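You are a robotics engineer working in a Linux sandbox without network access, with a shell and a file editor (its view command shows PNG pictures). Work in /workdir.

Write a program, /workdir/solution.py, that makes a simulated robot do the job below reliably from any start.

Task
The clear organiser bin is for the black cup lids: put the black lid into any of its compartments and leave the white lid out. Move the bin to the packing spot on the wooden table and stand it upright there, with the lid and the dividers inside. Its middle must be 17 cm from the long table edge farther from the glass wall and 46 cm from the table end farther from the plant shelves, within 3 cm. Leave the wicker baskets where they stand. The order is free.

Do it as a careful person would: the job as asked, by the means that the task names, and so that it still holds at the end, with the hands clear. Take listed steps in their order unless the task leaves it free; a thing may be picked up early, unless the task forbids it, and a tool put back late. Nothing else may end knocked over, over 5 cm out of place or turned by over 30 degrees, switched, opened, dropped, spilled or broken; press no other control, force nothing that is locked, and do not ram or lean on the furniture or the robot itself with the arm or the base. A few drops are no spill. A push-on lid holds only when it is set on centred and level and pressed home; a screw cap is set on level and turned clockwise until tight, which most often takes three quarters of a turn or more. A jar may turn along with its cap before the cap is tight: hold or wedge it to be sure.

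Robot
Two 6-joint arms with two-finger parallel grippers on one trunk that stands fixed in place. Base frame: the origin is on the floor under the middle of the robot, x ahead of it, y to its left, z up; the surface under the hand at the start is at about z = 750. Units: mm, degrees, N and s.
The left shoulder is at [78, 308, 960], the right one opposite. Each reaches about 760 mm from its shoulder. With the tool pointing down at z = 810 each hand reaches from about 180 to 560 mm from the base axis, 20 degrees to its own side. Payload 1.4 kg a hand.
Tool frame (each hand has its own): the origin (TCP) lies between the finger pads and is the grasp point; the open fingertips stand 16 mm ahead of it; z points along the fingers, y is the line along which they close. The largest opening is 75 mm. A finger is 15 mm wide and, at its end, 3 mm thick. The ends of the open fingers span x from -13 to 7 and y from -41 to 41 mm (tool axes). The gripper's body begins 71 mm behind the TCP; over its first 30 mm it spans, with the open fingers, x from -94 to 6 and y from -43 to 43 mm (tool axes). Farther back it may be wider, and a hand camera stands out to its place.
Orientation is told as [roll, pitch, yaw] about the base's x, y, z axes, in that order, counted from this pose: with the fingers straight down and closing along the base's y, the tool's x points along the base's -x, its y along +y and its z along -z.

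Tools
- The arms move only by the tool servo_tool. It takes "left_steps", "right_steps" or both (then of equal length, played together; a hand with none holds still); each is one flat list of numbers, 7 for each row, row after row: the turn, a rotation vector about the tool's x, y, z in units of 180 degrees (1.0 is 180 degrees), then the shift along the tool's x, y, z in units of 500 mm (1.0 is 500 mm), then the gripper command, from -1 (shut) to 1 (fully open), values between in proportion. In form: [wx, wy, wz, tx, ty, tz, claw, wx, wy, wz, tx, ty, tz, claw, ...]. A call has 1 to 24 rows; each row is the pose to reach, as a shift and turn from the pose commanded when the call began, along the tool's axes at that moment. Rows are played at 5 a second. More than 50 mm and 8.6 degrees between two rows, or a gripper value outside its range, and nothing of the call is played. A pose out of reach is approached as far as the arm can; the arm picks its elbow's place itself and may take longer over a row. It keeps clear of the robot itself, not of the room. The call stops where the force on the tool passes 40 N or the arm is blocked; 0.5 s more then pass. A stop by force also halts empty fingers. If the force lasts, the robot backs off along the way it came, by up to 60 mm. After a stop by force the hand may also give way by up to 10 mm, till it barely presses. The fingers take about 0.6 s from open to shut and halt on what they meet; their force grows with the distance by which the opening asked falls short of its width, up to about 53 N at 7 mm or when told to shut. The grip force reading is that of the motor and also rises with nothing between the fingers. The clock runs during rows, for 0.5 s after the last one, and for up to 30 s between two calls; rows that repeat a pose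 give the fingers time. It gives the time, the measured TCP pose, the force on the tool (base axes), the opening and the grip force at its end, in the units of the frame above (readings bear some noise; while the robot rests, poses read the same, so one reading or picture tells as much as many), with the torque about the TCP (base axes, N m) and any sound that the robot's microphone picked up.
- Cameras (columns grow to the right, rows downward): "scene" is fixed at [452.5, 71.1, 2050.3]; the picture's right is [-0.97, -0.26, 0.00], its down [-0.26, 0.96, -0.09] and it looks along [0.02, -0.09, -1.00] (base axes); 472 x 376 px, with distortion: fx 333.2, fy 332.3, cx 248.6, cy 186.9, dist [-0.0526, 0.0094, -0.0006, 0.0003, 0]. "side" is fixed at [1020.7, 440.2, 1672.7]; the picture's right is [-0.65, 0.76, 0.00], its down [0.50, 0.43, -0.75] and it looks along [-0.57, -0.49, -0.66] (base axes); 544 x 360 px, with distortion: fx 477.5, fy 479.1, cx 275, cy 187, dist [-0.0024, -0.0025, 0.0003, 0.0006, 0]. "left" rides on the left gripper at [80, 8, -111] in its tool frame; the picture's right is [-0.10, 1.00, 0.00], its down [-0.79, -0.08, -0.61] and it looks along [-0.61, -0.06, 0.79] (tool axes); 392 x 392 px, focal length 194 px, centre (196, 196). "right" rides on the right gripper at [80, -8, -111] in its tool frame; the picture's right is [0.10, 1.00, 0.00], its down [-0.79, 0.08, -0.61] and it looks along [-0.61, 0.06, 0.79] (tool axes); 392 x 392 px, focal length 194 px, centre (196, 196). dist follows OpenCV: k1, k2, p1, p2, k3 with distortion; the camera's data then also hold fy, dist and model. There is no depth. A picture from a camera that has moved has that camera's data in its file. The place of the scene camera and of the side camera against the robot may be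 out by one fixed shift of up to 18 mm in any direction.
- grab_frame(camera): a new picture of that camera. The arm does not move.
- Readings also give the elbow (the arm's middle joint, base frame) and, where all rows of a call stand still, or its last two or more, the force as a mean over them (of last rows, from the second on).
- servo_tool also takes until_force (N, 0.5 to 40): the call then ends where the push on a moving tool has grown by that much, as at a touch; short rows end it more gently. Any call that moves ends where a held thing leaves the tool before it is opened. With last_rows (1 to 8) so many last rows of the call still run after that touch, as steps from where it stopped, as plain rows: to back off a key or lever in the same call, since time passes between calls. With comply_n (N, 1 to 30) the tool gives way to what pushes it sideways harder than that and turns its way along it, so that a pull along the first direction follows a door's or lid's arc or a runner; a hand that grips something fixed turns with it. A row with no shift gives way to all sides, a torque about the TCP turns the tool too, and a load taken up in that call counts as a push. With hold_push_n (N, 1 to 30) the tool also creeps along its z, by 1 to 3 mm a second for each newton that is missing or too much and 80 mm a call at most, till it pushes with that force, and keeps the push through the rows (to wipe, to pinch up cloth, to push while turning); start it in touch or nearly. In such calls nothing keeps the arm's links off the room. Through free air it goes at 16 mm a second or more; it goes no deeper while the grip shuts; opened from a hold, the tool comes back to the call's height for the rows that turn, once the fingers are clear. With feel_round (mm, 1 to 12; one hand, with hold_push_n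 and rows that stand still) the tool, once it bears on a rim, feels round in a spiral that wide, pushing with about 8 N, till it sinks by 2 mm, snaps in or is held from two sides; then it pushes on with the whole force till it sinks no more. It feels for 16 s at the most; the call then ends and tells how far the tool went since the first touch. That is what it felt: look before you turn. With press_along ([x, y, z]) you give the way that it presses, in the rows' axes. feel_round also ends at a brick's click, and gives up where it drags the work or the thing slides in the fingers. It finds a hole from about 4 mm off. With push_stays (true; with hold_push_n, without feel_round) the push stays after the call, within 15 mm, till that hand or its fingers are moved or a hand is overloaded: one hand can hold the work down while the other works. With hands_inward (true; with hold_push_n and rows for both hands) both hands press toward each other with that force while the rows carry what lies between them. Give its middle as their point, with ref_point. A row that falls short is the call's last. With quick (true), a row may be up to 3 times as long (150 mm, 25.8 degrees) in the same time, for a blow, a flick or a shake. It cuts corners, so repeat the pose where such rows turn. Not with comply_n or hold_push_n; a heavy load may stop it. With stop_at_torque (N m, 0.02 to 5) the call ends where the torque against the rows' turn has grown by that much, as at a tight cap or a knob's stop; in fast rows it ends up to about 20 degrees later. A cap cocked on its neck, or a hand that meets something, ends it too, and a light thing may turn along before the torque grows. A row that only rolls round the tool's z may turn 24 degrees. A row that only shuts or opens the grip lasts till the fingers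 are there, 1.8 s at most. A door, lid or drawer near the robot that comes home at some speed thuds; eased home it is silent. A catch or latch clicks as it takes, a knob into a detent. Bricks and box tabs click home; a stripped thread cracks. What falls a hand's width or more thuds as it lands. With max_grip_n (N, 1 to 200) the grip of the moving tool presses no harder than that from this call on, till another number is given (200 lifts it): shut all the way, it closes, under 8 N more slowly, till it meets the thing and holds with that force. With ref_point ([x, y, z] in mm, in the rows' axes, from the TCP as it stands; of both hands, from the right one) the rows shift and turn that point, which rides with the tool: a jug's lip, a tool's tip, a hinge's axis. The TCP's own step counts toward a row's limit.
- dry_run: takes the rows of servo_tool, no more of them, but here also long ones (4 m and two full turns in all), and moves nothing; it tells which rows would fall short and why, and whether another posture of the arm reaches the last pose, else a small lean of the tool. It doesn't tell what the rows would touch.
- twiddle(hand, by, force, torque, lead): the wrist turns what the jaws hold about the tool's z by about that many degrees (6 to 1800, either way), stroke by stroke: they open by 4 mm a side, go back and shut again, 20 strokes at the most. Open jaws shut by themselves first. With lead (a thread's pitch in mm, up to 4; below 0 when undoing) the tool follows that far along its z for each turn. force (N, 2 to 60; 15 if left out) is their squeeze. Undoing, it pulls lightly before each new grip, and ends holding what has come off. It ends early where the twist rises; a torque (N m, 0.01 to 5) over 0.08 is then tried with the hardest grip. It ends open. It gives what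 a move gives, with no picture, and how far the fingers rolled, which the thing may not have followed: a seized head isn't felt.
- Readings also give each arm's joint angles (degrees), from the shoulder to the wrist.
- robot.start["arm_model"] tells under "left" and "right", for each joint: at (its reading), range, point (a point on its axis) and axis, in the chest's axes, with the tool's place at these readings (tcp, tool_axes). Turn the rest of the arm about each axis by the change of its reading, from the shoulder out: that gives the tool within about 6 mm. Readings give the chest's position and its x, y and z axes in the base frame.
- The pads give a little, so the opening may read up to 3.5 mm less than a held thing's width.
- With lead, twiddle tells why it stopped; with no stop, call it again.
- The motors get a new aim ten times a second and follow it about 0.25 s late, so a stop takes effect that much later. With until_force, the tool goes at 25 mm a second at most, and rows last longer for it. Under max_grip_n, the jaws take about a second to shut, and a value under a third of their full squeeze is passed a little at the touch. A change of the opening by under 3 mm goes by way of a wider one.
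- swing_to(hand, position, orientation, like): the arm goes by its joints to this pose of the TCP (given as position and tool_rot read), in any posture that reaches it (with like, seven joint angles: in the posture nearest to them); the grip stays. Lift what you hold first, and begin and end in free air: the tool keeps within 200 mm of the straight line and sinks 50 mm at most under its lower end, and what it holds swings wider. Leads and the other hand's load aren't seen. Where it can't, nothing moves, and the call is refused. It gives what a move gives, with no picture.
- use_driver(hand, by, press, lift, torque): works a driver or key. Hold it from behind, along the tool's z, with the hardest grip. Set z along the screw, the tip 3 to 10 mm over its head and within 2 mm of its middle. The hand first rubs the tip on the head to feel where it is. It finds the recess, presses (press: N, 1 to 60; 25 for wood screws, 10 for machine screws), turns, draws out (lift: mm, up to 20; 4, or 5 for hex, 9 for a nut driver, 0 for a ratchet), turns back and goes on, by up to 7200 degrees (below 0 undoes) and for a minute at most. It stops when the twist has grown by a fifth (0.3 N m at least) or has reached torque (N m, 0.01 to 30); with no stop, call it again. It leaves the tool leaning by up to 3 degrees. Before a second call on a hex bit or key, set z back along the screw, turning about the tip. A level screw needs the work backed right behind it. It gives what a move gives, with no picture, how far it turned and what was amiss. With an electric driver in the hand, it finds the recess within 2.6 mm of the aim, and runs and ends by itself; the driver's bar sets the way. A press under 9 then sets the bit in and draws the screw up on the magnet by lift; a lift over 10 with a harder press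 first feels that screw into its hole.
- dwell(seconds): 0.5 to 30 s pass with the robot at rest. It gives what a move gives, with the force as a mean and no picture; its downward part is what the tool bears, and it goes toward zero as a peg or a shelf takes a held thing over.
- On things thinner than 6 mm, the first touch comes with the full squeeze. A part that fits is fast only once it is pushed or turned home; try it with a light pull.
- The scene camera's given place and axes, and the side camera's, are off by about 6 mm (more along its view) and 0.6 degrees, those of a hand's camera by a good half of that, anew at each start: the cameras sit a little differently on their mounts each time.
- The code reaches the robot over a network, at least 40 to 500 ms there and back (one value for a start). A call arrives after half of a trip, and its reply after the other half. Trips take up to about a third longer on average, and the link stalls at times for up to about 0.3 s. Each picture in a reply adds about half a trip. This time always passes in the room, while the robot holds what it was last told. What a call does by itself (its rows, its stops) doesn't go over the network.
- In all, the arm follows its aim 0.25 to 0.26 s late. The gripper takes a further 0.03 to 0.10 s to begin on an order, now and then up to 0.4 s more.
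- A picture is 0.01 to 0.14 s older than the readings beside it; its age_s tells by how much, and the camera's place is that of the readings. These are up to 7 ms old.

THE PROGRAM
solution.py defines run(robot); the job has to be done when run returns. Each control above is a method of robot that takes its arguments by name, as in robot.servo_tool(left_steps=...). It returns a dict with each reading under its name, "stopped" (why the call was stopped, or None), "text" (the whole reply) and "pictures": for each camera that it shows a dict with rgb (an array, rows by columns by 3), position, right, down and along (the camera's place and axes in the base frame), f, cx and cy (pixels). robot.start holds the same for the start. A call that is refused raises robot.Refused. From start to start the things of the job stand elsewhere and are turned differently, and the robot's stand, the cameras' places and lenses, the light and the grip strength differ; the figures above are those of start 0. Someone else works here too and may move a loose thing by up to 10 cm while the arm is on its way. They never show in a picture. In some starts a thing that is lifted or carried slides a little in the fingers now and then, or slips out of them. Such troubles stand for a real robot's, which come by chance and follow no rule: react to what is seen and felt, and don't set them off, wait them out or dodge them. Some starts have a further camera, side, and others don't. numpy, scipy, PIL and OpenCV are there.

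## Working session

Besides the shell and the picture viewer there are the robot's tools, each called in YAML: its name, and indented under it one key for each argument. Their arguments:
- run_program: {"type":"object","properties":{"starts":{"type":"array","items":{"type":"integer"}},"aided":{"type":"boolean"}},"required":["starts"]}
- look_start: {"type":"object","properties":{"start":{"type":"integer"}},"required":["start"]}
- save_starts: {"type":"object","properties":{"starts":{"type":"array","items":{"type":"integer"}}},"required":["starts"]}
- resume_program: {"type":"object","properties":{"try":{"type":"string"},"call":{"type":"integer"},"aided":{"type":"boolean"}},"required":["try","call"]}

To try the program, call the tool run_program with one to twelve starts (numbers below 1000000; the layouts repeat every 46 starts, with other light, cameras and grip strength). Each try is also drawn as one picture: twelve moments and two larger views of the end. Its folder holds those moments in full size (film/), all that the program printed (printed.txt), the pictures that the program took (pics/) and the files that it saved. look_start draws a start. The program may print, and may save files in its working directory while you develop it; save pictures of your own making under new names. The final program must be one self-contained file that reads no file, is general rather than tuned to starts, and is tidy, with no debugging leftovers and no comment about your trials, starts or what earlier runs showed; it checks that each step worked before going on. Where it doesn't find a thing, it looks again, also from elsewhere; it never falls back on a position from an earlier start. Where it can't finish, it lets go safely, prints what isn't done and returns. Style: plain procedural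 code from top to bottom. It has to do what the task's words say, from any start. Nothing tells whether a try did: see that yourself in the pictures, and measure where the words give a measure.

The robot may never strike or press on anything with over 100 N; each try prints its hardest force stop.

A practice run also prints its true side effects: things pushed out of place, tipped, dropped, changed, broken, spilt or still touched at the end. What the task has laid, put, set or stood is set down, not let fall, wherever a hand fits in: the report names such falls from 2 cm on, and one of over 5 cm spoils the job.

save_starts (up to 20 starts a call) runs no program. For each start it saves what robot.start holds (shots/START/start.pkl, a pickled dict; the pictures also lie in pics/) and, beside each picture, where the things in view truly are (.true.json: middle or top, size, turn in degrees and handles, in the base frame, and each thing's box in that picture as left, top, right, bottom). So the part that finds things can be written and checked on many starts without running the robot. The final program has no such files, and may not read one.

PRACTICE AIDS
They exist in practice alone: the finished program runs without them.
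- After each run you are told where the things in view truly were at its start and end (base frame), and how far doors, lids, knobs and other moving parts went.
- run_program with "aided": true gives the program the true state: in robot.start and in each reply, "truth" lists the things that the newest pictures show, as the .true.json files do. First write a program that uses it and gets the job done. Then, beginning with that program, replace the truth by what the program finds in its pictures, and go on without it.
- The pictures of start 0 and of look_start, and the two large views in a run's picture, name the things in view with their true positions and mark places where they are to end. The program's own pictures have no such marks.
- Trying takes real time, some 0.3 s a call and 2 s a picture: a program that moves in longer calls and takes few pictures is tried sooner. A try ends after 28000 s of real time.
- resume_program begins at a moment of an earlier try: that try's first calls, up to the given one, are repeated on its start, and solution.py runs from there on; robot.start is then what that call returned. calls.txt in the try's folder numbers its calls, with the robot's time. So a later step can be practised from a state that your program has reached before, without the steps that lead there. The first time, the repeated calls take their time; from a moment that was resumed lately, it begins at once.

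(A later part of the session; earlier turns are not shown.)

```bash
cd /workdir; cat > summ.py <<'E'
import json,pickle,glob,os,sys
for s in sorted(int(x) for x in os.listdir('shots')):
    if not os.path.exists(f'shots/{s}/start.pkl'): continue
    st=pickle.load(open(f'shots/{s}/start.pkl','rb'))
    T=json.load(open(f'shots/{s}/pics/000_scene.true.json'))['things']
    print('==',s,list(st['pictures']),'L',st['left_position'],'R',st['right_position'], 'scene',st['pictures']['scene']['position'],st['pictures']['scene']['rgb'].shape, round(st['pictures']['scene']['f']))
    for t in T:
        if 'divider' in t['name'] or t['name']=='large basket lid': continue
        print('   ',t['name'],t.get('centre',t.get('top')),t['size'],t['yaw'],t.get('tilt'))
E
python3 summ.py
```

```text
== 0 ['scene', 'right', 'left', 'side'] L [384.3, 456.7, 887.1] R [397.5, -299.3, 884.3] scene [ 452.5   71.1 2050.3] (376, 472, 3) 333
    cup lid [520.0, 270.0, 863.0] [94.0, 93.0, 19.0] -90.0 0
    clear organiser bin [548.0, -341.0, 838.0] [395.0, 250.0, 176.0] -90.0 0
    wooden table [620.0, 100.0, 750.0] [1360.0, 800.0] -90.0 None
    cup lid [370.0, 331.0, 759.0] [94.0, 93.0, 19.0] -90.0 0
    large lidded basket [600.0, 350.0, 797.0] [300.0, 220.0, 95.0] -90.0 0
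== 1 ['scene', 'right', 'left', 'side'] L [227.3, 613.4, 890.3] R [397.1, -300.7, 884.0] scene [ 216.7 -132.8 1938.8] (376, 472, 3) 416
    cup lid [283.0, 523.0, 863.0] [94.0, 93.0, 19.0] -45.0 0
    clear organiser bin [598.0, 76.0, 838.0] [395.0, 250.0, 176.0] -45.0 0
    wooden table [474.0, 474.0, 750.0] [1360.0, 800.0] -45.0 None
    large lidded basket [283.0, 636.0, 797.0] [300.0, 220.0, 95.0] -45.0 0
    cup lid [110.0, 484.0, 759.0] [94.0, 93.0, 19.0] -45.0 0
== 2 ['scene', 'right', 'left', 'side'] L [399.7, 302.9, 886.4] R [397.4, -299.3, 884.3] scene [ 220.    27.9 1896.5] (376, 472, 3) 466
    cup lid [570.0, 220.0, 863.0] [94.0, 93.0, 19.0] -90.0 0
    clear organiser bin [620.0, -140.0, 838.0] [395.0, 250.0, 176.0] -90.0 0
    wooden table [670.0, 50.0, 750.0] [1360.0, 800.0] -90.0 None
    cup lid [469.0, 470.0, 759.0] [94.0, 93.0, 19.0] -90.0 0
    large lidded basket [650.0, 300.0, 797.0] [300.0, 220.0, 95.0] -90.0 0
== 3 ['scene', 'right', 'left', 'side'] L [396.7, 297.0, 886.7] R [395.2, -299.2, 885.8] scene [ 284.7  -64.3 1876.4] (376, 472, 3) 501
    cup lid [620.0, 170.0, 863.0] [94.0, 93.0, 19.0] -90.0 0
    clear organiser bin [524.0, -177.0, 838.0] [395.0, 250.0, 176.0] -90.0 0
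    wooden table [720.0, 0.0, 750.0] [1360.0, 800.0] -90.0 None
    cup lid [470.0, 557.0, 759.0] [94.0, 93.0, 19.0] -90.0 0
    large lidded basket [700.0, 250.0, 797.0] [300.0, 220.0, 95.0] -90.0 0
== 4 ['scene', 'right', 'left', 'side'] L [399.3, 297.2, 889.1] R [398.4, -299.4, 884.3] scene [ 234.2  -97.4 1945.9] (376, 472, 3) 450
    cup lid [570.0, 270.0, 863.0] [94.0, 93.0, 19.0] -90.0 0
    clear organiser bin [629.0, -243.0, 838.0] [395.0, 250.0, 176.0] -90.0 0
    wooden table [670.0, 100.0, 750.0] [1360.0, 800.0] -90.0 None
    cup lid [420.0, 343.0, 759.0] [94.0, 93.0, 19.0] -90.0 0
    large lidded basket [650.0, 350.0, 797.0] [300.0, 220.0, 95.0] -90.0 0
== 5 ['scene', 'right', 'left', 'side'] L [393.7, 299.8, 893.1] R [398.0, -300.0, 885.5] scene [ 168.8   89.5 1818.8] (376, 472, 3) 501
    cup lid [620.0, 170.0, 863.0] [94.0, 93.0, 19.0] -90.0 0
    clear organiser bin [492.0, -169.0, 838.0] [395.0, 250.0, 176.0] -90.0 0
    wooden table [720.0, 0.0, 750.0] [1360.0, 800.0] -90.0 None
    cup lid [470.0, 383.0, 759.0] [94.0, 93.0, 19.0] -90.0 0
    large lidded basket [700.0, 250.0, 797.0] [300.0, 220.0, 95.0] -90.0 0
== 6 ['scene', 'right', 'left', 'side'] L [198.8, 622.9, 890.2] R [397.4, -300.3, 884.4] scene [ 274.5 -207.  1891.5] (376, 472, 3) 480
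    cup lid [248.0, 558.0, 863.0] [94.0, 93.0, 19.0] -45.0 0
    clear organiser bin [510.0, 74.0, 838.0] [395.0, 250.0, 176.0] -45.0 0
    wooden table [438.0, 509.0, 750.0] [1360.0, 800.0] -45.0 None
    large lidded basket [247.0, 672.0, 797.0] [300.0, 220.0, 95.0] -45.0 0
    cup lid [-62.0, 602.0, 759.0] [94.0, 93.0, 19.0] -45.0 0
== 7 ['scene', 'right', 'left', 'side'] L [396.9, 299.8, 885.5] R [396.4, -299.3, 883.9] scene [ 586.7 -318.1 1848. ] (376, 472, 3) 378
    cup lid [520.0, 220.0, 863.0] [94.0, 93.0, 19.0] -90.0 0
    clear organiser bin [550.0, -150.0, 838.0] [395.0, 250.0, 176.0] -90.0 0
    cup lid [330.0, 470.0, 759.0] [94.0, 93.0, 19.0] -90.0 0
    large lidded basket [600.0, 300.0, 797.0] [300.0, 220.0, 95.0] -90.0 0
== 8 ['scene', 'right', 'left', 'side'] L [394.4, 302.8, 891.1] R [397.8, -299.6, 884.5] scene [ 202.3  -64.  1956.3] (376, 472, 3) 478
    cup lid [620.0, 220.0, 863.0] [94.0, 93.0, 19.0] -90.0 0
    clear organiser bin [642.0, -361.0, 838.0] [395.0, 250.0, 176.0] -90.0 0
    wooden table [720.0, 50.0, 750.0] [1360.0, 800.0] -90.0 None
    cup lid [470.0, 328.0, 759.0] [94.0, 93.0, 19.0] -90.0 0
    large lidded basket [700.0, 300.0, 797.0] [300.0, 220.0, 95.0] -90.0 0
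== 9 ['scene', 'right', 'left', 'side'] L [396.6, 299.9, 885.1] R [397.4, -299.6, 884.0] scene [ 250.6   97.7 1998.8] (376, 472, 3) 381
    cup lid [212.0, 594.0, 863.0] [94.0, 93.0, 19.0] -45.0 0
    clear organiser bin [587.0, 8.0, 838.0] [395.0, 250.0, 176.0] -45.0 0
    wooden table [403.0, 544.0, 750.0] [1360.0, 800.0] -45.0 None
== 10 ['scene', 'right', 'left', 'side'] L [396.1, 300.3, 885.4] R [398.3, -299.8, 884.4] scene [ 245.7 -163.4 1836.5] (376, 472, 3) 416
    cup lid [620.0, 220.0, 863.0] [94.0, 93.0, 19.0] -90.0 0
    clear organiser bin [603.0, -89.0, 838.0] [395.0, 250.0, 176.0] -90.0 0
    wooden table [720.0, 50.0, 750.0] [1360.0, 800.0] -90.0 None
    large lidded basket [700.0, 300.0, 797.0] [300.0, 220.0, 95.0] -90.0 0
    cup lid [470.0, 617.0, 759.0] [94.0, 93.0, 19.0] -90.0 0
== 11 ['scene', 'right', 'left', 'side'] L [397.2, 300.7, 885.4] R [393.8, -297.5, 884.2] scene [ 288.5  132.4 1964.2] (376, 472, 3) 364
    cup lid [570.0, 170.0, 863.0] [94.0, 93.0, 19.0] -90.0 0
    clear organiser bin [648.0, -368.0, 838.0] [395.0, 250.0, 176.0] -90.0 0
    wooden table [670.0, 0.0, 750.0] [1360.0, 800.0] -90.0 None
    cup lid [420.0, 270.0, 759.0] [94.0, 93.0, 19.0] -90.0 0
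    large lidded basket [650.0, 250.0, 797.0] [300.0, 220.0, 95.0] -90.0 0
== 12 ['scene', 'right', 'left', 'side'] L [397.9, 301.0, 885.8] R [396.5, -302.8, 884.4] scene [ 270.1   90.6 1912.6] (376, 472, 3) 422
    cup lid [520.0, 220.0, 863.0] [94.0, 93.0, 19.0] -90.0 0
    clear organiser bin [595.0, -125.0, 838.0] [395.0, 250.0, 176.0] -90.0 0
    wooden table [620.0, 50.0, 750.0] [1360.0, 800.0] -90.0 None
    large lidded basket [600.0, 300.0, 797.0] [300.0, 220.0, 95.0] -90.0 0
    cup lid [370.0, 566.0, 759.0] [94.0, 93.0, 19.0] -90.0 0
== 13 ['scene', 'right', 'left', 'side'] L [393.3, 299.6, 888.0] R [397.4, -297.4, 884.4] scene [ 181.6  -22.7 1836.2] (376, 472, 3) 501
    cup lid [620.0, 270.0, 863.0] [94.0, 93.0, 19.0] -90.0 0
    clear organiser bin [538.0, -100.0, 838.0] [395.0, 250.0, 176.0] -90.0 0
    cup lid [434.0, 520.0, 759.0] [94.0, 93.0, 19.0] -90.0 0
    large lidded basket [700.0, 350.0, 797.0] [300.0, 220.0, 95.0] -90.0 0
== 14 ['scene', 'right', 'left', 'side'] L [399.0, 297.4, 885.4] R [396.9, -297.5, 884.2] scene [ 122.5  -75.3 1909.9] (376, 472, 3) 486
    cup lid [570.0, 170.0, 863.0] [94.0, 93.0, 19.0] -90.0 0
    clear organiser bin [608.0, -270.0, 838.0] [395.0, 250.0, 176.0] -90.0 0
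    wooden table [670.0, 0.0, 750.0] [1360.0, 800.0] -90.0 None
    cup lid [420.0, 513.0, 759.0] [94.0, 93.0, 19.0] -90.0 0
    large lidded basket [650.0, 250.0, 797.0] [300.0, 220.0, 95.0] -90.0 0
== 15 ['scene', 'right', 'left', 'side'] L [398.1, 299.8, 885.0] R [394.7, -299.3, 884.3] scene [ 639.2 -298.  1938.3] (376, 472, 3) 295
    cup lid [620.0, 220.0, 863.0] [94.0, 93.0, 19.0] -90.0 0
    clear organiser bin [528.0, -375.0, 838.0] [395.0, 250.0, 176.0] -90.0 0
    wooden table [720.0, 50.0, 750.0] [1360.0, 800.0] -90.0 None
    cup lid [470.0, 283.0, 759.0] [94.0, 93.0, 19.0] -90.0 0
    large lidded basket [700.0, 300.0, 797.0] [300.0, 220.0, 95.0] -90.0 0
== 16 ['scene', 'right', 'left', 'side'] L [396.8, 301.9, 884.8] R [396.7, -300.1, 884.0] scene [ 385.8  -37.7 2011.7] (376, 472, 3) 388
    cup lid [570.0, 170.0, 863.0] [94.0, 93.0, 19.0] -90.0 0
    clear organiser bin [603.0, -402.0, 838.0] [395.0, 250.0, 176.0] -90.0 0
    wooden table [670.0, 0.0, 750.0] [1360.0, 800.0] -90.0 None
    cup lid [420.0, 381.0, 759.0] [94.0, 93.0, 19.0] -90.0 0
    large lidded basket [650.0, 250.0, 797.0] [300.0, 220.0, 95.0] -90.0 0
== 17 ['scene', 'right', 'left', 'side'] L [397.8, 299.8, 885.7] R [306.1, -298.0, 884.3] scene [ 659.9   61.  1860.5] (376, 472, 3) 371
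    cup lid [620.0, 220.0, 863.0] [94.0, 93.0, 19.0] -90.0 0
    clear organiser bin [453.0, -277.0, 838.0] [395.0, 250.0, 176.0] -90.0 0
    wooden table [720.0, 50.0, 750.0] [1360.0, 800.0] -90.0 None
    cup lid [470.0, 334.0, 759.0] [94.0, 93.0, 19.0] -90.0 0
    large lidded basket [700.0, 300.0, 797.0] [300.0, 220.0, 95.0] -90.0 0
== 18 ['scene', 'right', 'left', 'side'] L [396.9, 299.8, 885.1] R [397.3, -301.0, 884.2] scene [ 457.7  -11.9 1977.8] (376, 472, 3) 379
    cup lid [620.0, 170.0, 863.0] [94.0, 93.0, 19.0] -90.0 0
    clear organiser bin [575.0, -369.0, 838.0] [395.0, 250.0, 176.0] -90.0 0
    wooden table [720.0, 0.0, 750.0] [1360.0, 800.0] -90.0 None
    cup lid [470.0, 265.0, 759.0] [94.0, 93.0, 19.0] -90.0 0
    large lidded basket [700.0, 250.0, 797.0] [300.0, 220.0, 95.0] -90.0 0
== 19 ['scene', 'right', 'left', 'side'] L [393.9, 301.8, 890.2] R [397.4, -300.4, 884.5] scene [ 689.6 -140.  1942.7] (376, 472, 3) 458
    cup lid [570.0, 220.0, 863.0] [94.0, 93.0, 19.0] -90.0 0
    clear organiser bin [555.0, -341.0, 838.0] [395.0, 250.0, 176.0] -90.0 0
    wooden table [670.0, 50.0, 750.0] [1360.0, 800.0] -90.0 None
    cup lid [452.0, 470.0, 759.0] [94.0, 93.0, 19.0] -90.0 0
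    large lidded basket [650.0, 300.0, 797.0] [300.0, 220.0, 95.0] -90.0 0
== 20 ['scene', 'right', 'left', 'side'] L [393.6, 299.9, 891.8] R [396.2, -297.2, 884.1] scene [ 183.  -108.7 1909.8] (376, 472, 3) 501
    cup lid [520.0, 170.0, 863.0] [94.0, 93.0, 19.0] -90.0 0
    clear organiser bin [505.0, -210.0, 838.0] [395.0, 250.0, 176.0] -90.0 0
    wooden table [620.0, 0.0, 750.0] [1360.0, 800.0] -90.0 None
    cup lid [370.0, 371.0, 759.0] [94.0, 93.0, 19.0] -90.0 0
    large lidded basket [600.0, 250.0, 797.0] [300.0, 220.0, 95.0] -90.0 0
== 21 ['scene', 'right', 'left', 'side'] L [397.3, 301.7, 884.9] R [397.0, -300.7, 883.4] scene [ 454.5  206.7 1953.5] (376, 472, 3) 405
    cup lid [520.0, 170.0, 863.0] [94.0, 93.0, 19.0] -90.0 0
    clear organiser bin [573.0, -390.0, 838.0] [395.0, 250.0, 176.0] -90.0 0
    wooden table [620.0, 0.0, 750.0] [1360.0, 800.0] -90.0 None
    cup lid [370.0, 387.0, 759.0] [94.0, 93.0, 19.0] -90.0 0
    large lidded basket [600.0, 250.0, 797.0] [300.0, 220.0, 95.0] -90.0 0
== 22 ['scene', 'right', 'left', 'side'] L [398.8, 302.5, 886.0] R [397.8, -299.8, 884.5] scene [ 249.    62.4 1933.5] (376, 472, 3) 478
    cup lid [570.0, 170.0, 863.0] [94.0, 93.0, 19.0] -90.0 0
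    clear organiser bin [569.0, -280.0, 838.0] [395.0, 250.0, 176.0] -90.0 0
    wooden table [670.0, 0.0, 750.0] [1360.0, 800.0] -90.0 None
    cup lid [420.0, 338.0, 759.0] [94.0, 93.0, 19.0] -90.0 0
    large lidded basket [650.0, 250.0, 797.0] [300.0, 220.0, 95.0] -90.0 0
== 23 ['scene', 'right', 'left', 'side'] L [398.4, 299.1, 885.6] R [397.7, -303.2, 884.3] scene [ 387.3 -425.5 1910.8] (376, 472, 3) 394
    cup lid [570.0, 270.0, 863.0] [94.0, 93.0, 19.0] -90.0 0
    clear organiser bin [570.0, -294.0, 838.0] [395.0, 250.0, 176.0] -90.0 0
    wooden table [670.0, 100.0, 750.0] [1360.0, 800.0] -90.0 None
    cup lid [420.0, 365.0, 759.0] [94.0, 93.0, 19.0] -90.0 0
    large lidded basket [650.0, 350.0, 797.0] [300.0, 220.0, 95.0] -90.0 0
== 24 ['scene', 'right', 'left', 'side'] L [395.1, 299.0, 888.8] R [397.1, -299.8, 884.5] scene [ 572.  -323.9 1853.1] (376, 472, 3) 363
    cup lid [520.0, 220.0, 863.0] [94.0, 93.0, 19.0] -90.0 0
    clear organiser bin [555.0, -153.0, 838.0] [395.0, 250.0, 176.0] -90.0 0
    wooden table [620.0, 50.0, 750.0] [1360.0, 800.0] -90.0 None
    large lidded basket [600.0, 300.0, 797.0] [300.0, 220.0, 95.0] -90.0 0
    cup lid [370.0, 532.0, 759.0] [94.0, 93.0, 19.0] -90.0 0
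== 25 ['scene', 'right', 'left', 'side'] L [398.3, 302.1, 885.3] R [396.8, -297.4, 884.5] scene [ 633.   147.7 1895.7] (376, 472, 3) 471
    cup lid [570.0, 170.0, 863.0] [94.0, 93.0, 19.0] -90.0 0
    clear organiser bin [508.0, -326.0, 838.0] [395.0, 250.0, 176.0] -90.0 0
    wooden table [670.0, 0.0, 750.0] [1360.0, 800.0] -90.0 None
    cup lid [420.0, 340.0, 759.0] [94.0, 93.0, 19.0] -90.0 0
    large lidded basket [650.0, 250.0, 797.0] [300.0, 220.0, 95.0] -90.0 0
== 26 ['scene', 'right', 'left', 'side'] L [397.7, 299.1, 885.8] R [397.6, -298.1, 884.5] scene [ 436.6  104.1 1883.5] (376, 472, 3) 460
    cup lid [620.0, 220.0, 863.0] [94.0, 93.0, 19.0] -90.0 0
    clear organiser bin [568.0, -136.0, 838.0] [395.0, 250.0, 176.0] -90.0 0
    wooden table [720.0, 50.0, 750.0] [1360.0, 800.0] -90.0 None
    large lidded basket [700.0, 300.0, 797.0] [300.0, 220.0, 95.0] -90.0 0
    cup lid [470.0, 601.0, 759.0] [94.0, 93.0, 19.0] -90.0 0
== 27 ['scene', 'right', 'left', 'side'] L [399.0, 301.4, 884.6] R [398.0, -297.8, 884.5] scene [ 447.5  -95.1 1934.7] (376, 472, 3) 409
    cup lid [620.0, 220.0, 863.0] [94.0, 93.0, 19.0] -90.0 0
    clear organiser bin [659.0, -181.0, 838.0] [395.0, 250.0, 176.0] -90.0 0
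    wooden table [720.0, 50.0, 750.0] [1360.0, 800.0] -90.0 None
    cup lid [470.0, 417.0, 759.0] [94.0, 93.0, 19.0] -90.0 0
    large lidded basket [700.0, 300.0, 797.0] [300.0, 220.0, 95.0] -90.0 0
== 28 ['scene', 'right', 'left', 'side'] L [397.4, 300.5, 885.3] R [397.5, -302.2, 884.4] scene [ 142.1  -39.  1869.8] (376, 472, 3) 487
    cup lid [620.0, 170.0, 863.0] [94.0, 93.0, 19.0] -90.0 0
    clear organiser bin [632.0, -202.0, 838.0] [395.0, 250.0, 176.0] -90.0 0
    wooden table [720.0, 0.0, 750.0] [1360.0, 800.0] -90.0 None
    cup lid [470.0, 492.0, 759.0] [94.0, 93.0, 19.0] -90.0 0
    large lidded basket [700.0, 250.0, 797.0] [300.0, 220.0, 95.0] -90.0 0
== 29 ['scene', 'right', 'left', 'side'] L [397.2, 300.2, 885.0] R [396.9, -301.5, 884.3] scene [ 118.9  286.3 1971.5] (376, 472, 3) 333
    cup lid [177.0, 559.0, 863.0] [94.0, 93.0, 19.0] -45.0 0
    clear organiser bin [571.0, 29.0, 838.0] [395.0, 250.0, 176.0] -45.0 0
    wooden table [368.0, 509.0, 750.0] [1360.0, 800.0] -45.0 None
    cup lid [25.0, 498.0, 759.0] [94.0, 93.0, 19.0] -45.0 0
    large lidded basket [177.0, 672.0, 797.0] [300.0, 220.0, 95.0] -45.0 0
== 30 ['scene', 'right', 'left', 'side'] L [398.1, 299.6, 885.0] R [399.2, -297.1, 884.4] scene [ 239.1   17.5 1936.3] (376, 472, 3) 443
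    cup lid [620.0, 220.0, 863.0] [94.0, 93.0, 19.0] -90.0 0
    clear organiser bin [706.0, -271.0, 838.0] [395.0, 250.0, 176.0] -90.0 0
    wooden table [720.0, 50.0, 750.0] [1360.0, 800.0] -90.0 None
    cup lid [470.0, 432.0, 759.0] [94.0, 93.0, 19.0] -90.0 0
    large lidded basket [700.0, 300.0, 797.0] [300.0, 220.0, 95.0] -90.0 0
== 31 ['scene', 'right', 'left', 'side'] L [398.1, 298.3, 885.1] R [399.4, -297.4, 884.4] scene [ 277.9 -143.3 2009.7] (376, 472, 3) 429
    cup lid [570.0, 170.0, 863.0] [94.0, 93.0, 19.0] -90.0 0
    clear organiser bin [575.0, -431.0, 838.0] [395.0, 250.0, 176.0] -90.0 0
    wooden table [670.0, 0.0, 750.0] [1360.0, 800.0] -90.0 None
    cup lid [420.0, 299.0, 759.0] [94.0, 93.0, 19.0] -90.0 0
    large lidded basket [650.0, 250.0, 797.0] [300.0, 220.0, 95.0] -90.0 0
== 32 ['scene', 'right', 'left', 'side'] L [209.0, 616.6, 886.2] R [396.7, -299.7, 884.1] scene [ 156.4  109.  1958. ] (376, 472, 3) 453
    cup lid [247.0, 488.0, 863.0] [94.0, 93.0, 19.0] -45.0 0
    clear organiser bin [541.0, 122.0, 838.0] [395.0, 250.0, 176.0] -45.0 0
    wooden table [438.0, 438.0, 750.0] [1360.0, 800.0] -45.0 None
    large lidded basket [247.0, 601.0, 797.0] [300.0, 220.0, 95.0] -45.0 0
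    cup lid [56.0, 467.0, 759.0] [94.0, 93.0, 19.0] -45.0 0
== 33 ['scene', 'right', 'left', 'side'] L [398.2, 300.7, 885.3] R [398.6, -302.8, 884.3] scene [ 230.9 -285.4 2019.3] (376, 472, 3) 386
    cup lid [570.0, 220.0, 863.0] [94.0, 93.0, 19.0] -90.0 0
    clear organiser bin [576.0, -477.0, 838.0] [395.0, 250.0, 176.0] -90.0 0
    wooden table [670.0, 50.0, 750.0] [1360.0, 800.0] -90.0 None
    cup lid [420.0, 287.0, 759.0] [94.0, 93.0, 19.0] -90.0 0
    large lidded basket [650.0, 300.0, 797.0] [300.0, 220.0, 95.0] -90.0 0
== 34 ['scene', 'right', 'left', 'side'] L [398.3, 298.7, 885.1] R [397.8, -299.3, 884.0] scene [ 253.9 -253.8 2028.1] (376, 472, 3) 379
    cup lid [620.0, 220.0, 863.0] [94.0, 93.0, 19.0] -90.0 0
    clear organiser bin [560.0, -515.0, 838.0] [395.0, 250.0, 176.0] -90.0 0
    wooden table [720.0, 50.0, 750.0] [1360.0, 800.0] -90.0 None
    cup lid [470.0, 287.0, 759.0] [94.0, 93.0, 19.0] -90.0 0
    large lidded basket [700.0, 300.0, 797.0] [300.0, 220.0, 95.0] -90.0 0
== 35 ['scene', 'right', 'left', 'side'] L [398.3, 299.7, 885.9] R [398.1, -300.6, 884.7] scene [ 262.8 -132.9 1938.9] (376, 472, 3) 446
    cup lid [520.0, 220.0, 863.0] [94.0, 93.0, 19.0] -90.0 0
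    clear organiser bin [518.0, -244.0, 838.0] [395.0, 250.0, 176.0] -90.0 0
    wooden table [620.0, 50.0, 750.0] [1360.0, 800.0] -90.0 None
    cup lid [370.0, 310.0, 759.0] [94.0, 93.0, 19.0] -90.0 0
    large lidded basket [600.0, 300.0, 797.0] [300.0, 220.0, 95.0] -90.0 0
== 36 ['scene', 'right', 'left', 'side'] L [397.1, 299.6, 884.7] R [397.1, -299.0, 884.4] scene [ 204.7  -79.6 1893.3] (376, 472, 3) 455
    cup lid [570.0, 270.0, 863.0] [94.0, 93.0, 19.0] -90.0 0
    clear organiser bin [453.0, -237.0, 838.0] [395.0, 250.0, 176.0] -90.0 0
    wooden table [670.0, 100.0, 750.0] [1360.0, 800.0] -90.0 None
    cup lid [420.0, 462.0, 759.0] [94.0, 93.0, 19.0] -90.0 0
    large lidded basket [650.0, 350.0, 797.0] [300.0, 220.0, 95.0] -90.0 0
== 37 ['scene', 'right', 'left', 'side'] L [383.2, 459.4, 888.6] R [394.8, -300.3, 885.7] scene [ 321.4  302.1 1979.1] (376, 472, 3) 398
    cup lid [520.0, 270.0, 863.0] [94.0, 93.0, 19.0] -90.0 0
    clear organiser bin [498.0, -320.0, 838.0] [395.0, 250.0, 176.0] -90.0 0
    wooden table [620.0, 100.0, 750.0] [1360.0, 800.0] -90.0 None
    cup lid [370.0, 335.0, 759.0] [94.0, 93.0, 19.0] -90.0 0
    large lidded basket [600.0, 350.0, 797.0] [300.0, 220.0, 95.0] -90.0 0
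== 39 ['scene', 'right', 'left', 'side'] L [396.5, 301.5, 887.9] R [394.2, -302.5, 884.6] scene [ 245.1 -163.3 1882.9] (376, 472, 3) 430
    cup lid [570.0, 220.0, 863.0] [94.0, 93.0, 19.0] -90.0 0
    clear organiser bin [565.0, -149.0, 838.0] [395.0, 250.0, 176.0] -90.0 0
    wooden table [670.0, 50.0, 750.0] [1360.0, 800.0] -90.0 None
    large lidded basket [650.0, 300.0, 797.0] [300.0, 220.0, 95.0] -90.0 0
    cup lid [420.0, 573.0, 759.0] [94.0, 93.0, 19.0] -90.0 0
```

```bash
cd /workdir; cat > mont.py <<'E'
import pickle,sys,cv2,numpy as np,os
cam=sys.argv[1]; ss=[int(x) for x in sys.argv[3:]]
ims=[]
for s in ss:
    if not os.path.exists(f'shots/{s}/start.pkl'): continue
    st=pickle.load(open(f'shots/{s}/start.pkl','rb'))
    if cam not in st['pictures']: continue
    im=st['pictures'][cam]['rgb'][...,::-1].copy()
    cv2.putText(im,str(s),(5,20),0,0.7,(0,255,255),2)
    ims.append(im)
H=max(i.shape[0] for i in ims);W=max(i.shape[1] for i in ims)
ims=[cv2.copyMakeBorder(i,0,H-i.shape[0],0,W-i.shape[1],0) for i in ims]
n=4
while len(ims)%n: ims.append(np.zeros_like(ims[0]))
cv2.imwrite(sys.argv[2],np.vstack([np.hstack(ims[i:i+n]) for i in range(0,len(ims),n)]))
E
mkdir -p v; python3 mont.py scene v/a.png $(seq 0 11); python3 mont.py scene v/b.png $(seq 12 23); python3 mont.py scene v/c.png $(seq 24 36)
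```

```text
(no output)
```

View /workdir/v/a.png

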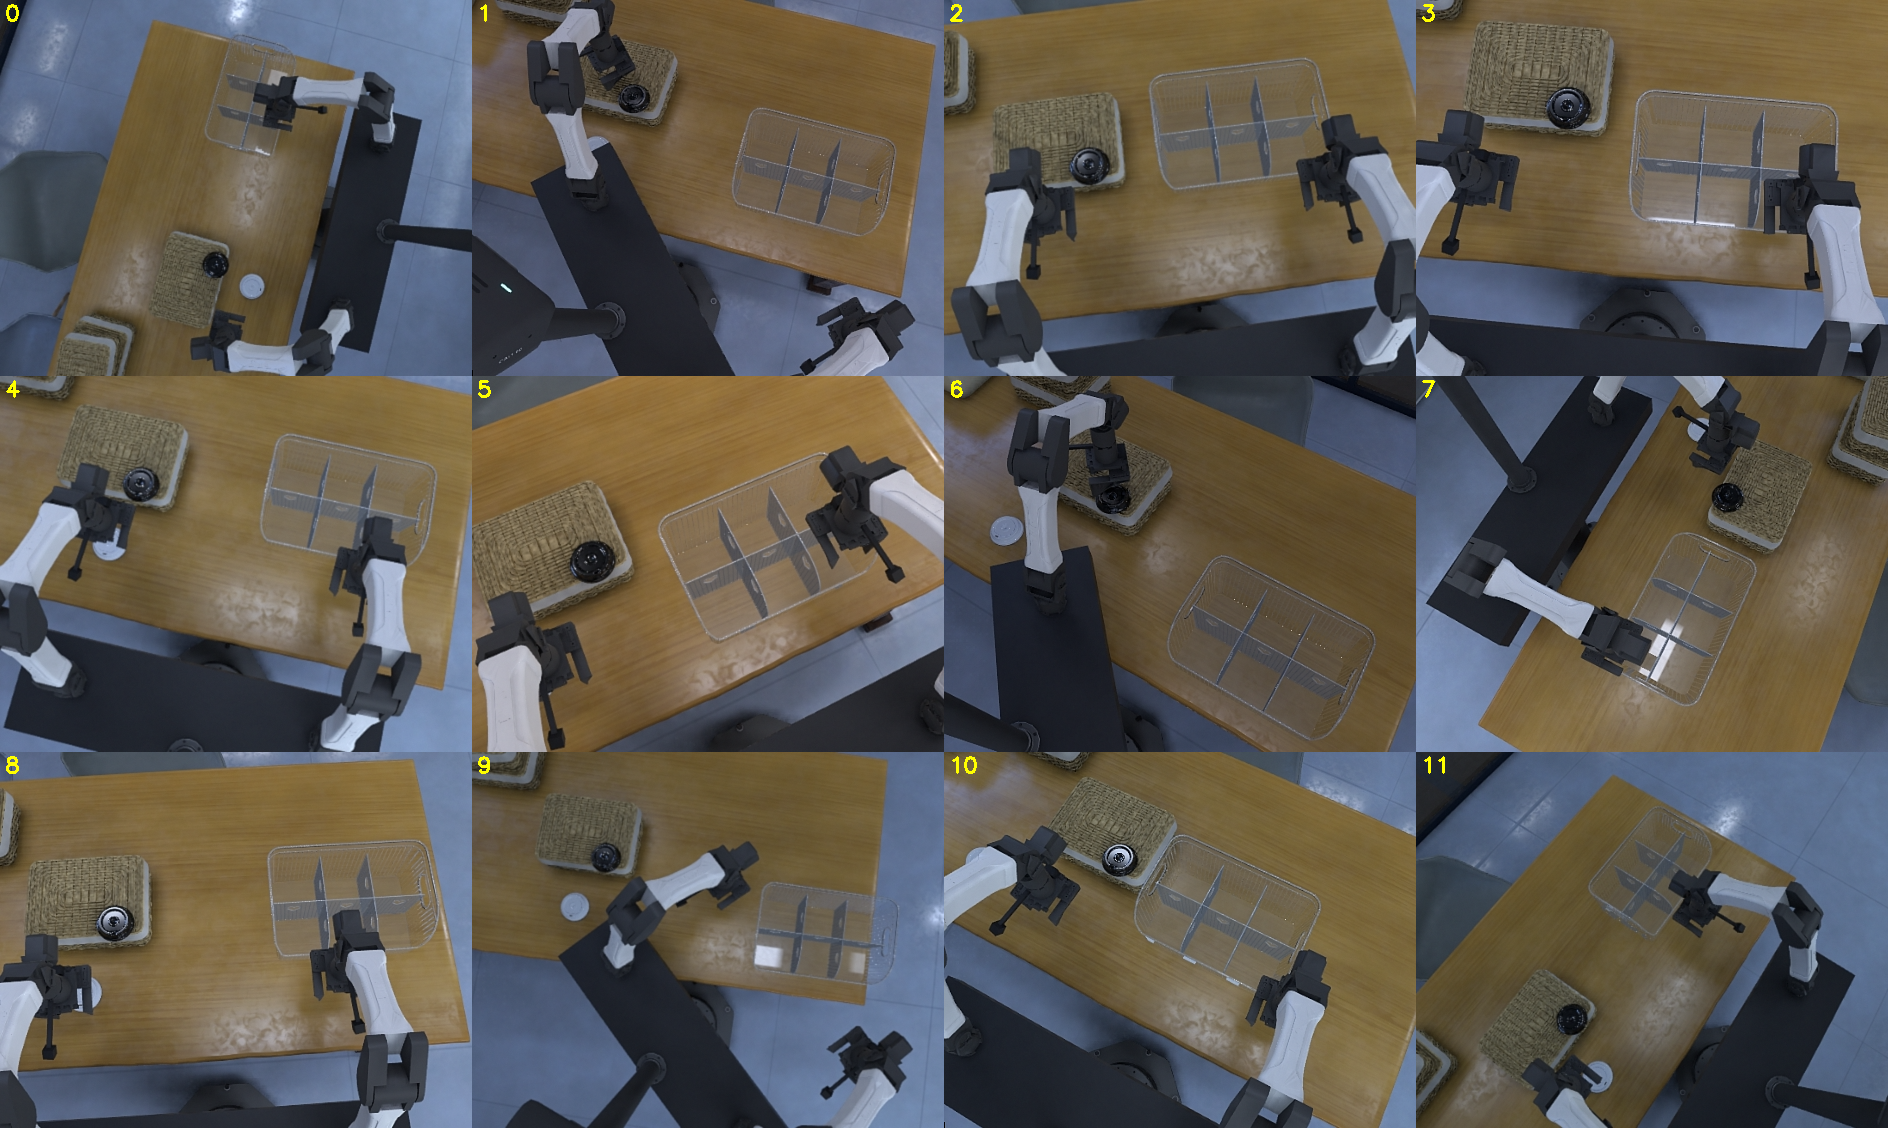

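View /workdir/v/b.png

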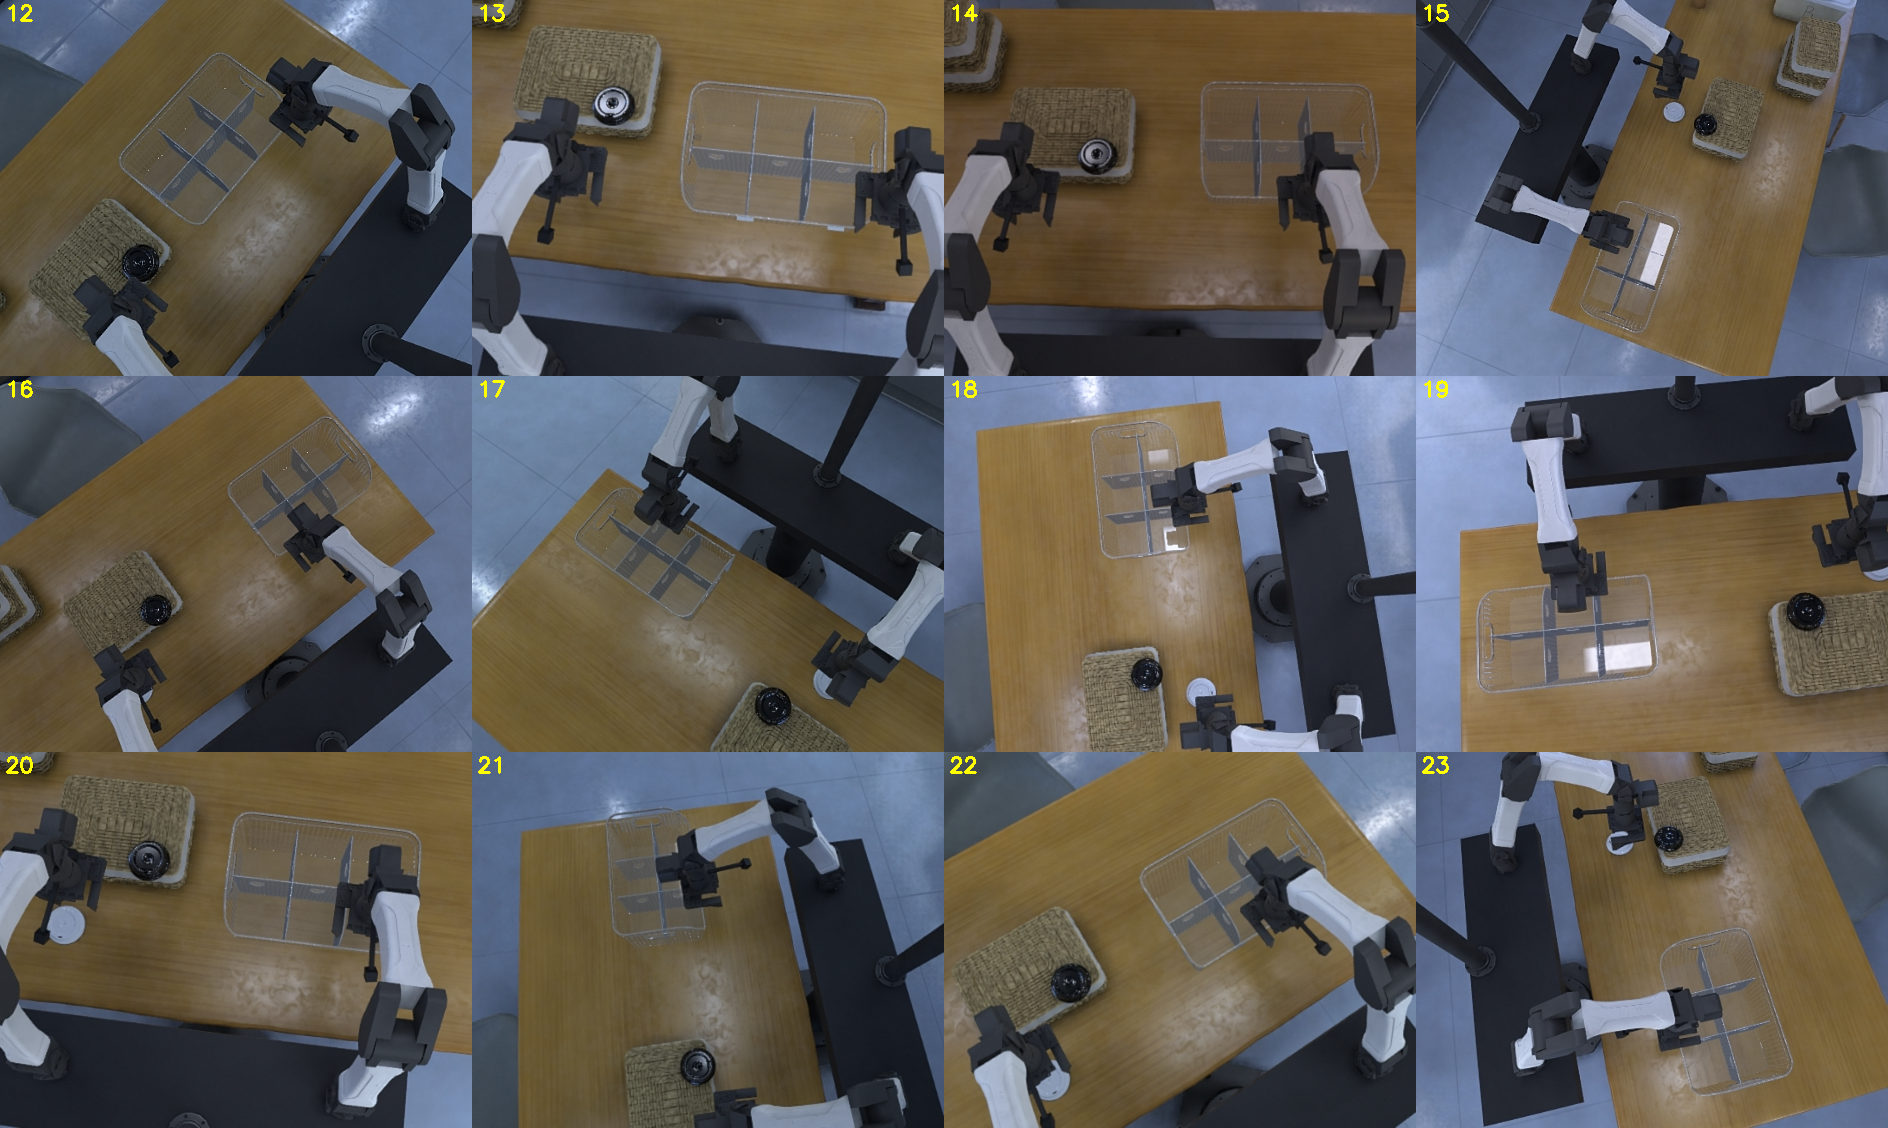

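```bash
cd /workdir; python3 mont.py side v/a.png $(seq 0 11); python3 mont.py right v/d.png $(seq 0 7);python3 mont.py left v/e.png $(seq 0 7)
```

```text
(no output)
```

View /workdir/v/a.png

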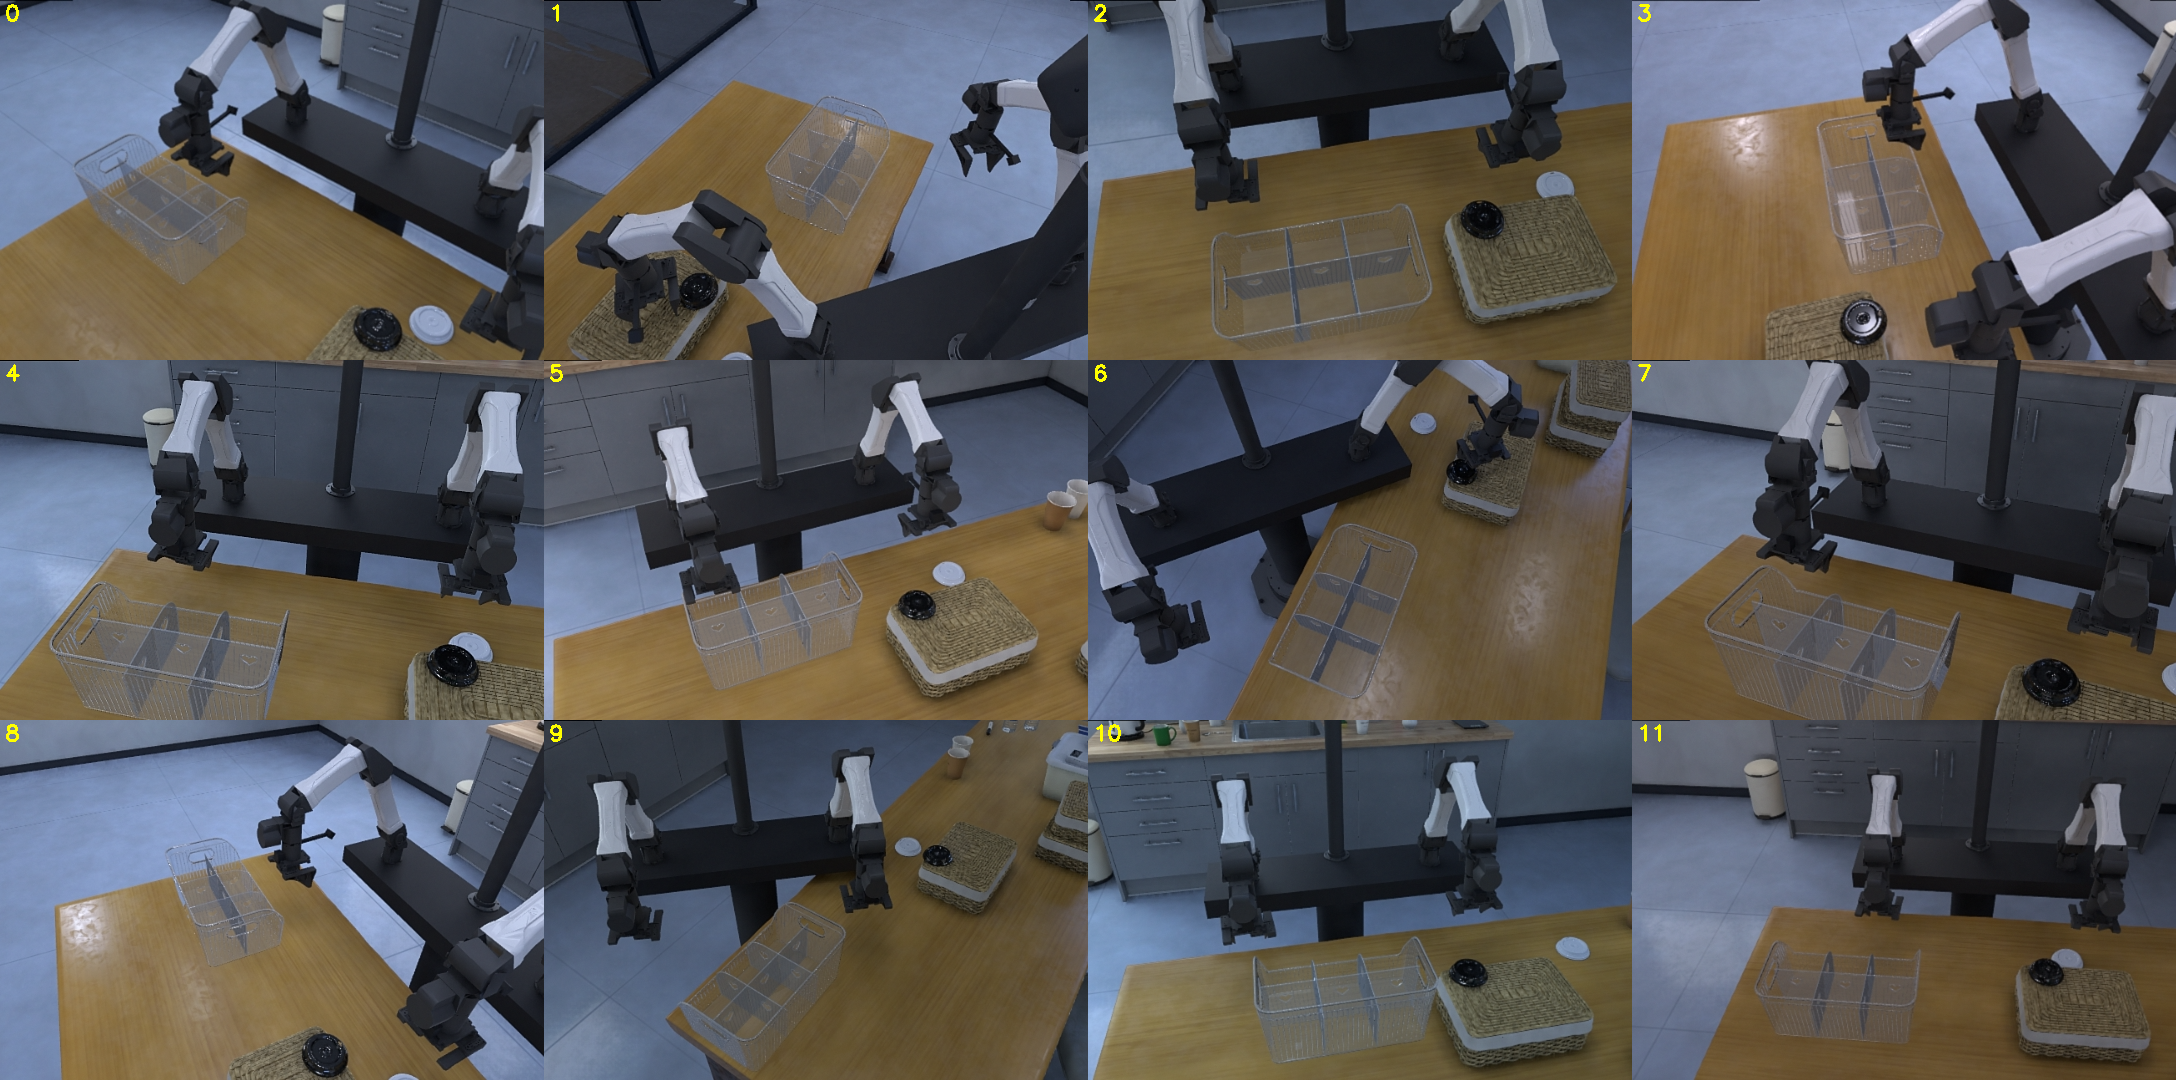

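View /workdir/runs/002_start1/pics/000_scene.png

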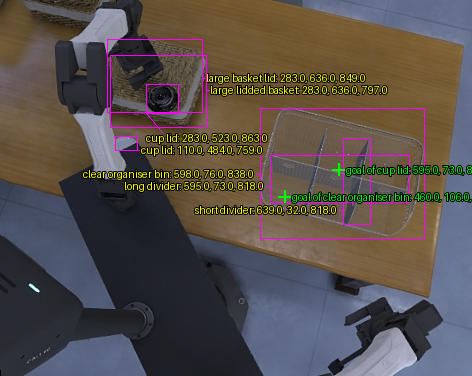

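```bash
cd /workdir; cat > util.py <<'E'
import json,pickle,os,cv2,numpy as np
def load(s):
    st=pickle.load(open(f'shots/{s}/start.pkl','rb'))
    T=[]
    for c in st['pictures']:
        T+=json.load(open(f'shots/{s}/pics/000_{c}.true.json'))['things']
    return st,T
def get(T,name,black=True):
    for t in T:
        if t['name']==name:
            if name=='cup lid' and (t['centre'][2]>800)!=black: continue
            return t
def project(p,P):
    d=np.asarray(P,float)-p['position']
    z=d@p['along']; z=np.where(z>1,z,np.nan)
    x=d@p['right']/z; y=d@p['down']/z
    if 'dist' in p:
        k1,k2,p1,p2,k3=p['dist']; r2=x*x+y*y
        g=1+k1*r2+k2*r2**2+k3*r2**3
        x,y=x*g+2*p1*x*y+p2*(r2+2*x*x), y*g+p1*(r2+2*y*y)+2*p2*x*y
    return np.stack([p['cx']+p['f']*x,p['cy']+p.get('fy',p['f'])*y],-1)
def tframe(T):
    b=get(T,'large lidded basket'); a=np.radians(b['yaw']+90)
    ex=np.array([np.cos(a),np.sin(a),0]); ey=np.array([-np.sin(a),np.cos(a),0])
    o=np.array([*b['centre'][:2],0])-420*ex-960*ey
    return o,ex,ey
def ortho(p,o,ex,ey,z,xr,yr,res):
    xs=np.arange(xr[1],xr[0],-res); ys=np.arange(yr[1],yr[0],-res)
    P=o+xs[:,None,None]*ex+ys[None,:,None]*ey+np.array([0,0,z])
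    uv=np.nan_to_num(project(p,P),nan=-9).astype(np.float32)
    return cv2.remap(p['rgb'],uv[...,0],uv[...,1],cv2.INTER_CUBIC)
def mont(ims,n,fn):
    H=max(i.shape[0] for i in ims);W=max(i.shape[1] for i in ims)
    ims=[cv2.copyMakeBorder(i,0,H-i.shape[0],0,W-i.shape[1],0) for i in ims]
    while len(ims)%n: ims.append(np.zeros_like(ims[0]))
    cv2.imwrite(fn,np.vstack([np.hstack(ims[i:i+n]) for i in range(0,len(ims),n)])[...,::-1])
E
cat > t1.py <<'E'
from util import *
ims=[]
for s in [0,1,2,8,9,15,18,29]:
    st,T=load(s); o,ex,ey=tframe(T)
    print(s,o,ex)
    im=ortho(st['pictures']['scene'],o,ex,ey,750,(-200,1100),(-200,1700),4)
    f=lambda x,y:(int((1700-y)/4),int((1100-x)/4))
    cv2.line(im,f(0,0),f(0,1700),(255,0,0));cv2.line(im,f(0,0),f(900,0),(255,0,0));cv2.line(im,f(900,1700),f(900,0),(255,0,0))
    cv2.putText(im,str(s),(5,20),0,0.7,(0,255,255),2)
    ims.append(im)
mont(ims,3,'v/a.png')
import glob
for s in sorted(int(x) for x in os.listdir('shots')):
    try: st,T=load(s)
    except: continue
    o,ex,ey=tframe(T)
    tf=lambda t:None if t is None else np.round([(np.array(t['centre'])-o)@ex,(np.array(t['centre'])-o)@ey])
    print(s,np.round(o[:2]),np.round(ex[:2],2),'goal',np.round((o+170*ex+460*ey)[:2]),'bin',tf(get(T,'clear organiser bin')),'black',tf(get(T,'cup lid')),'white',tf(get(T,'cup lid',False)),set(t['name'] for t in T)-{'cup lid','clear organiser bin','long divider','short divider','large basket lid','large lidded basket','wooden table'})
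E
python3 t1.py
```

```text
0 [ 180. -610.    0.] [1. 0. 0.]
1 [ 664.83766184 -339.80735804    0.        ] [0.70710678 0.70710678 0.        ]
2 [ 230. -660.    0.] [1. 0. 0.]
8 [ 280. -660.    0.] [1. 0. 0.]Traceback (most recent call last):
  File "/workdir/t1.py", line 4, in <module>
    st,T=load(s); o,ex,ey=tframe(T)
                          ~~~~~~^^^
  File "/workdir/util.py", line 23, in tframe
    b=get(T,'large lidded basket'); a=np.radians(b['yaw']+90)
                                                 ~^^^^^^^
TypeError: 'NoneType' object is not subscriptable
```

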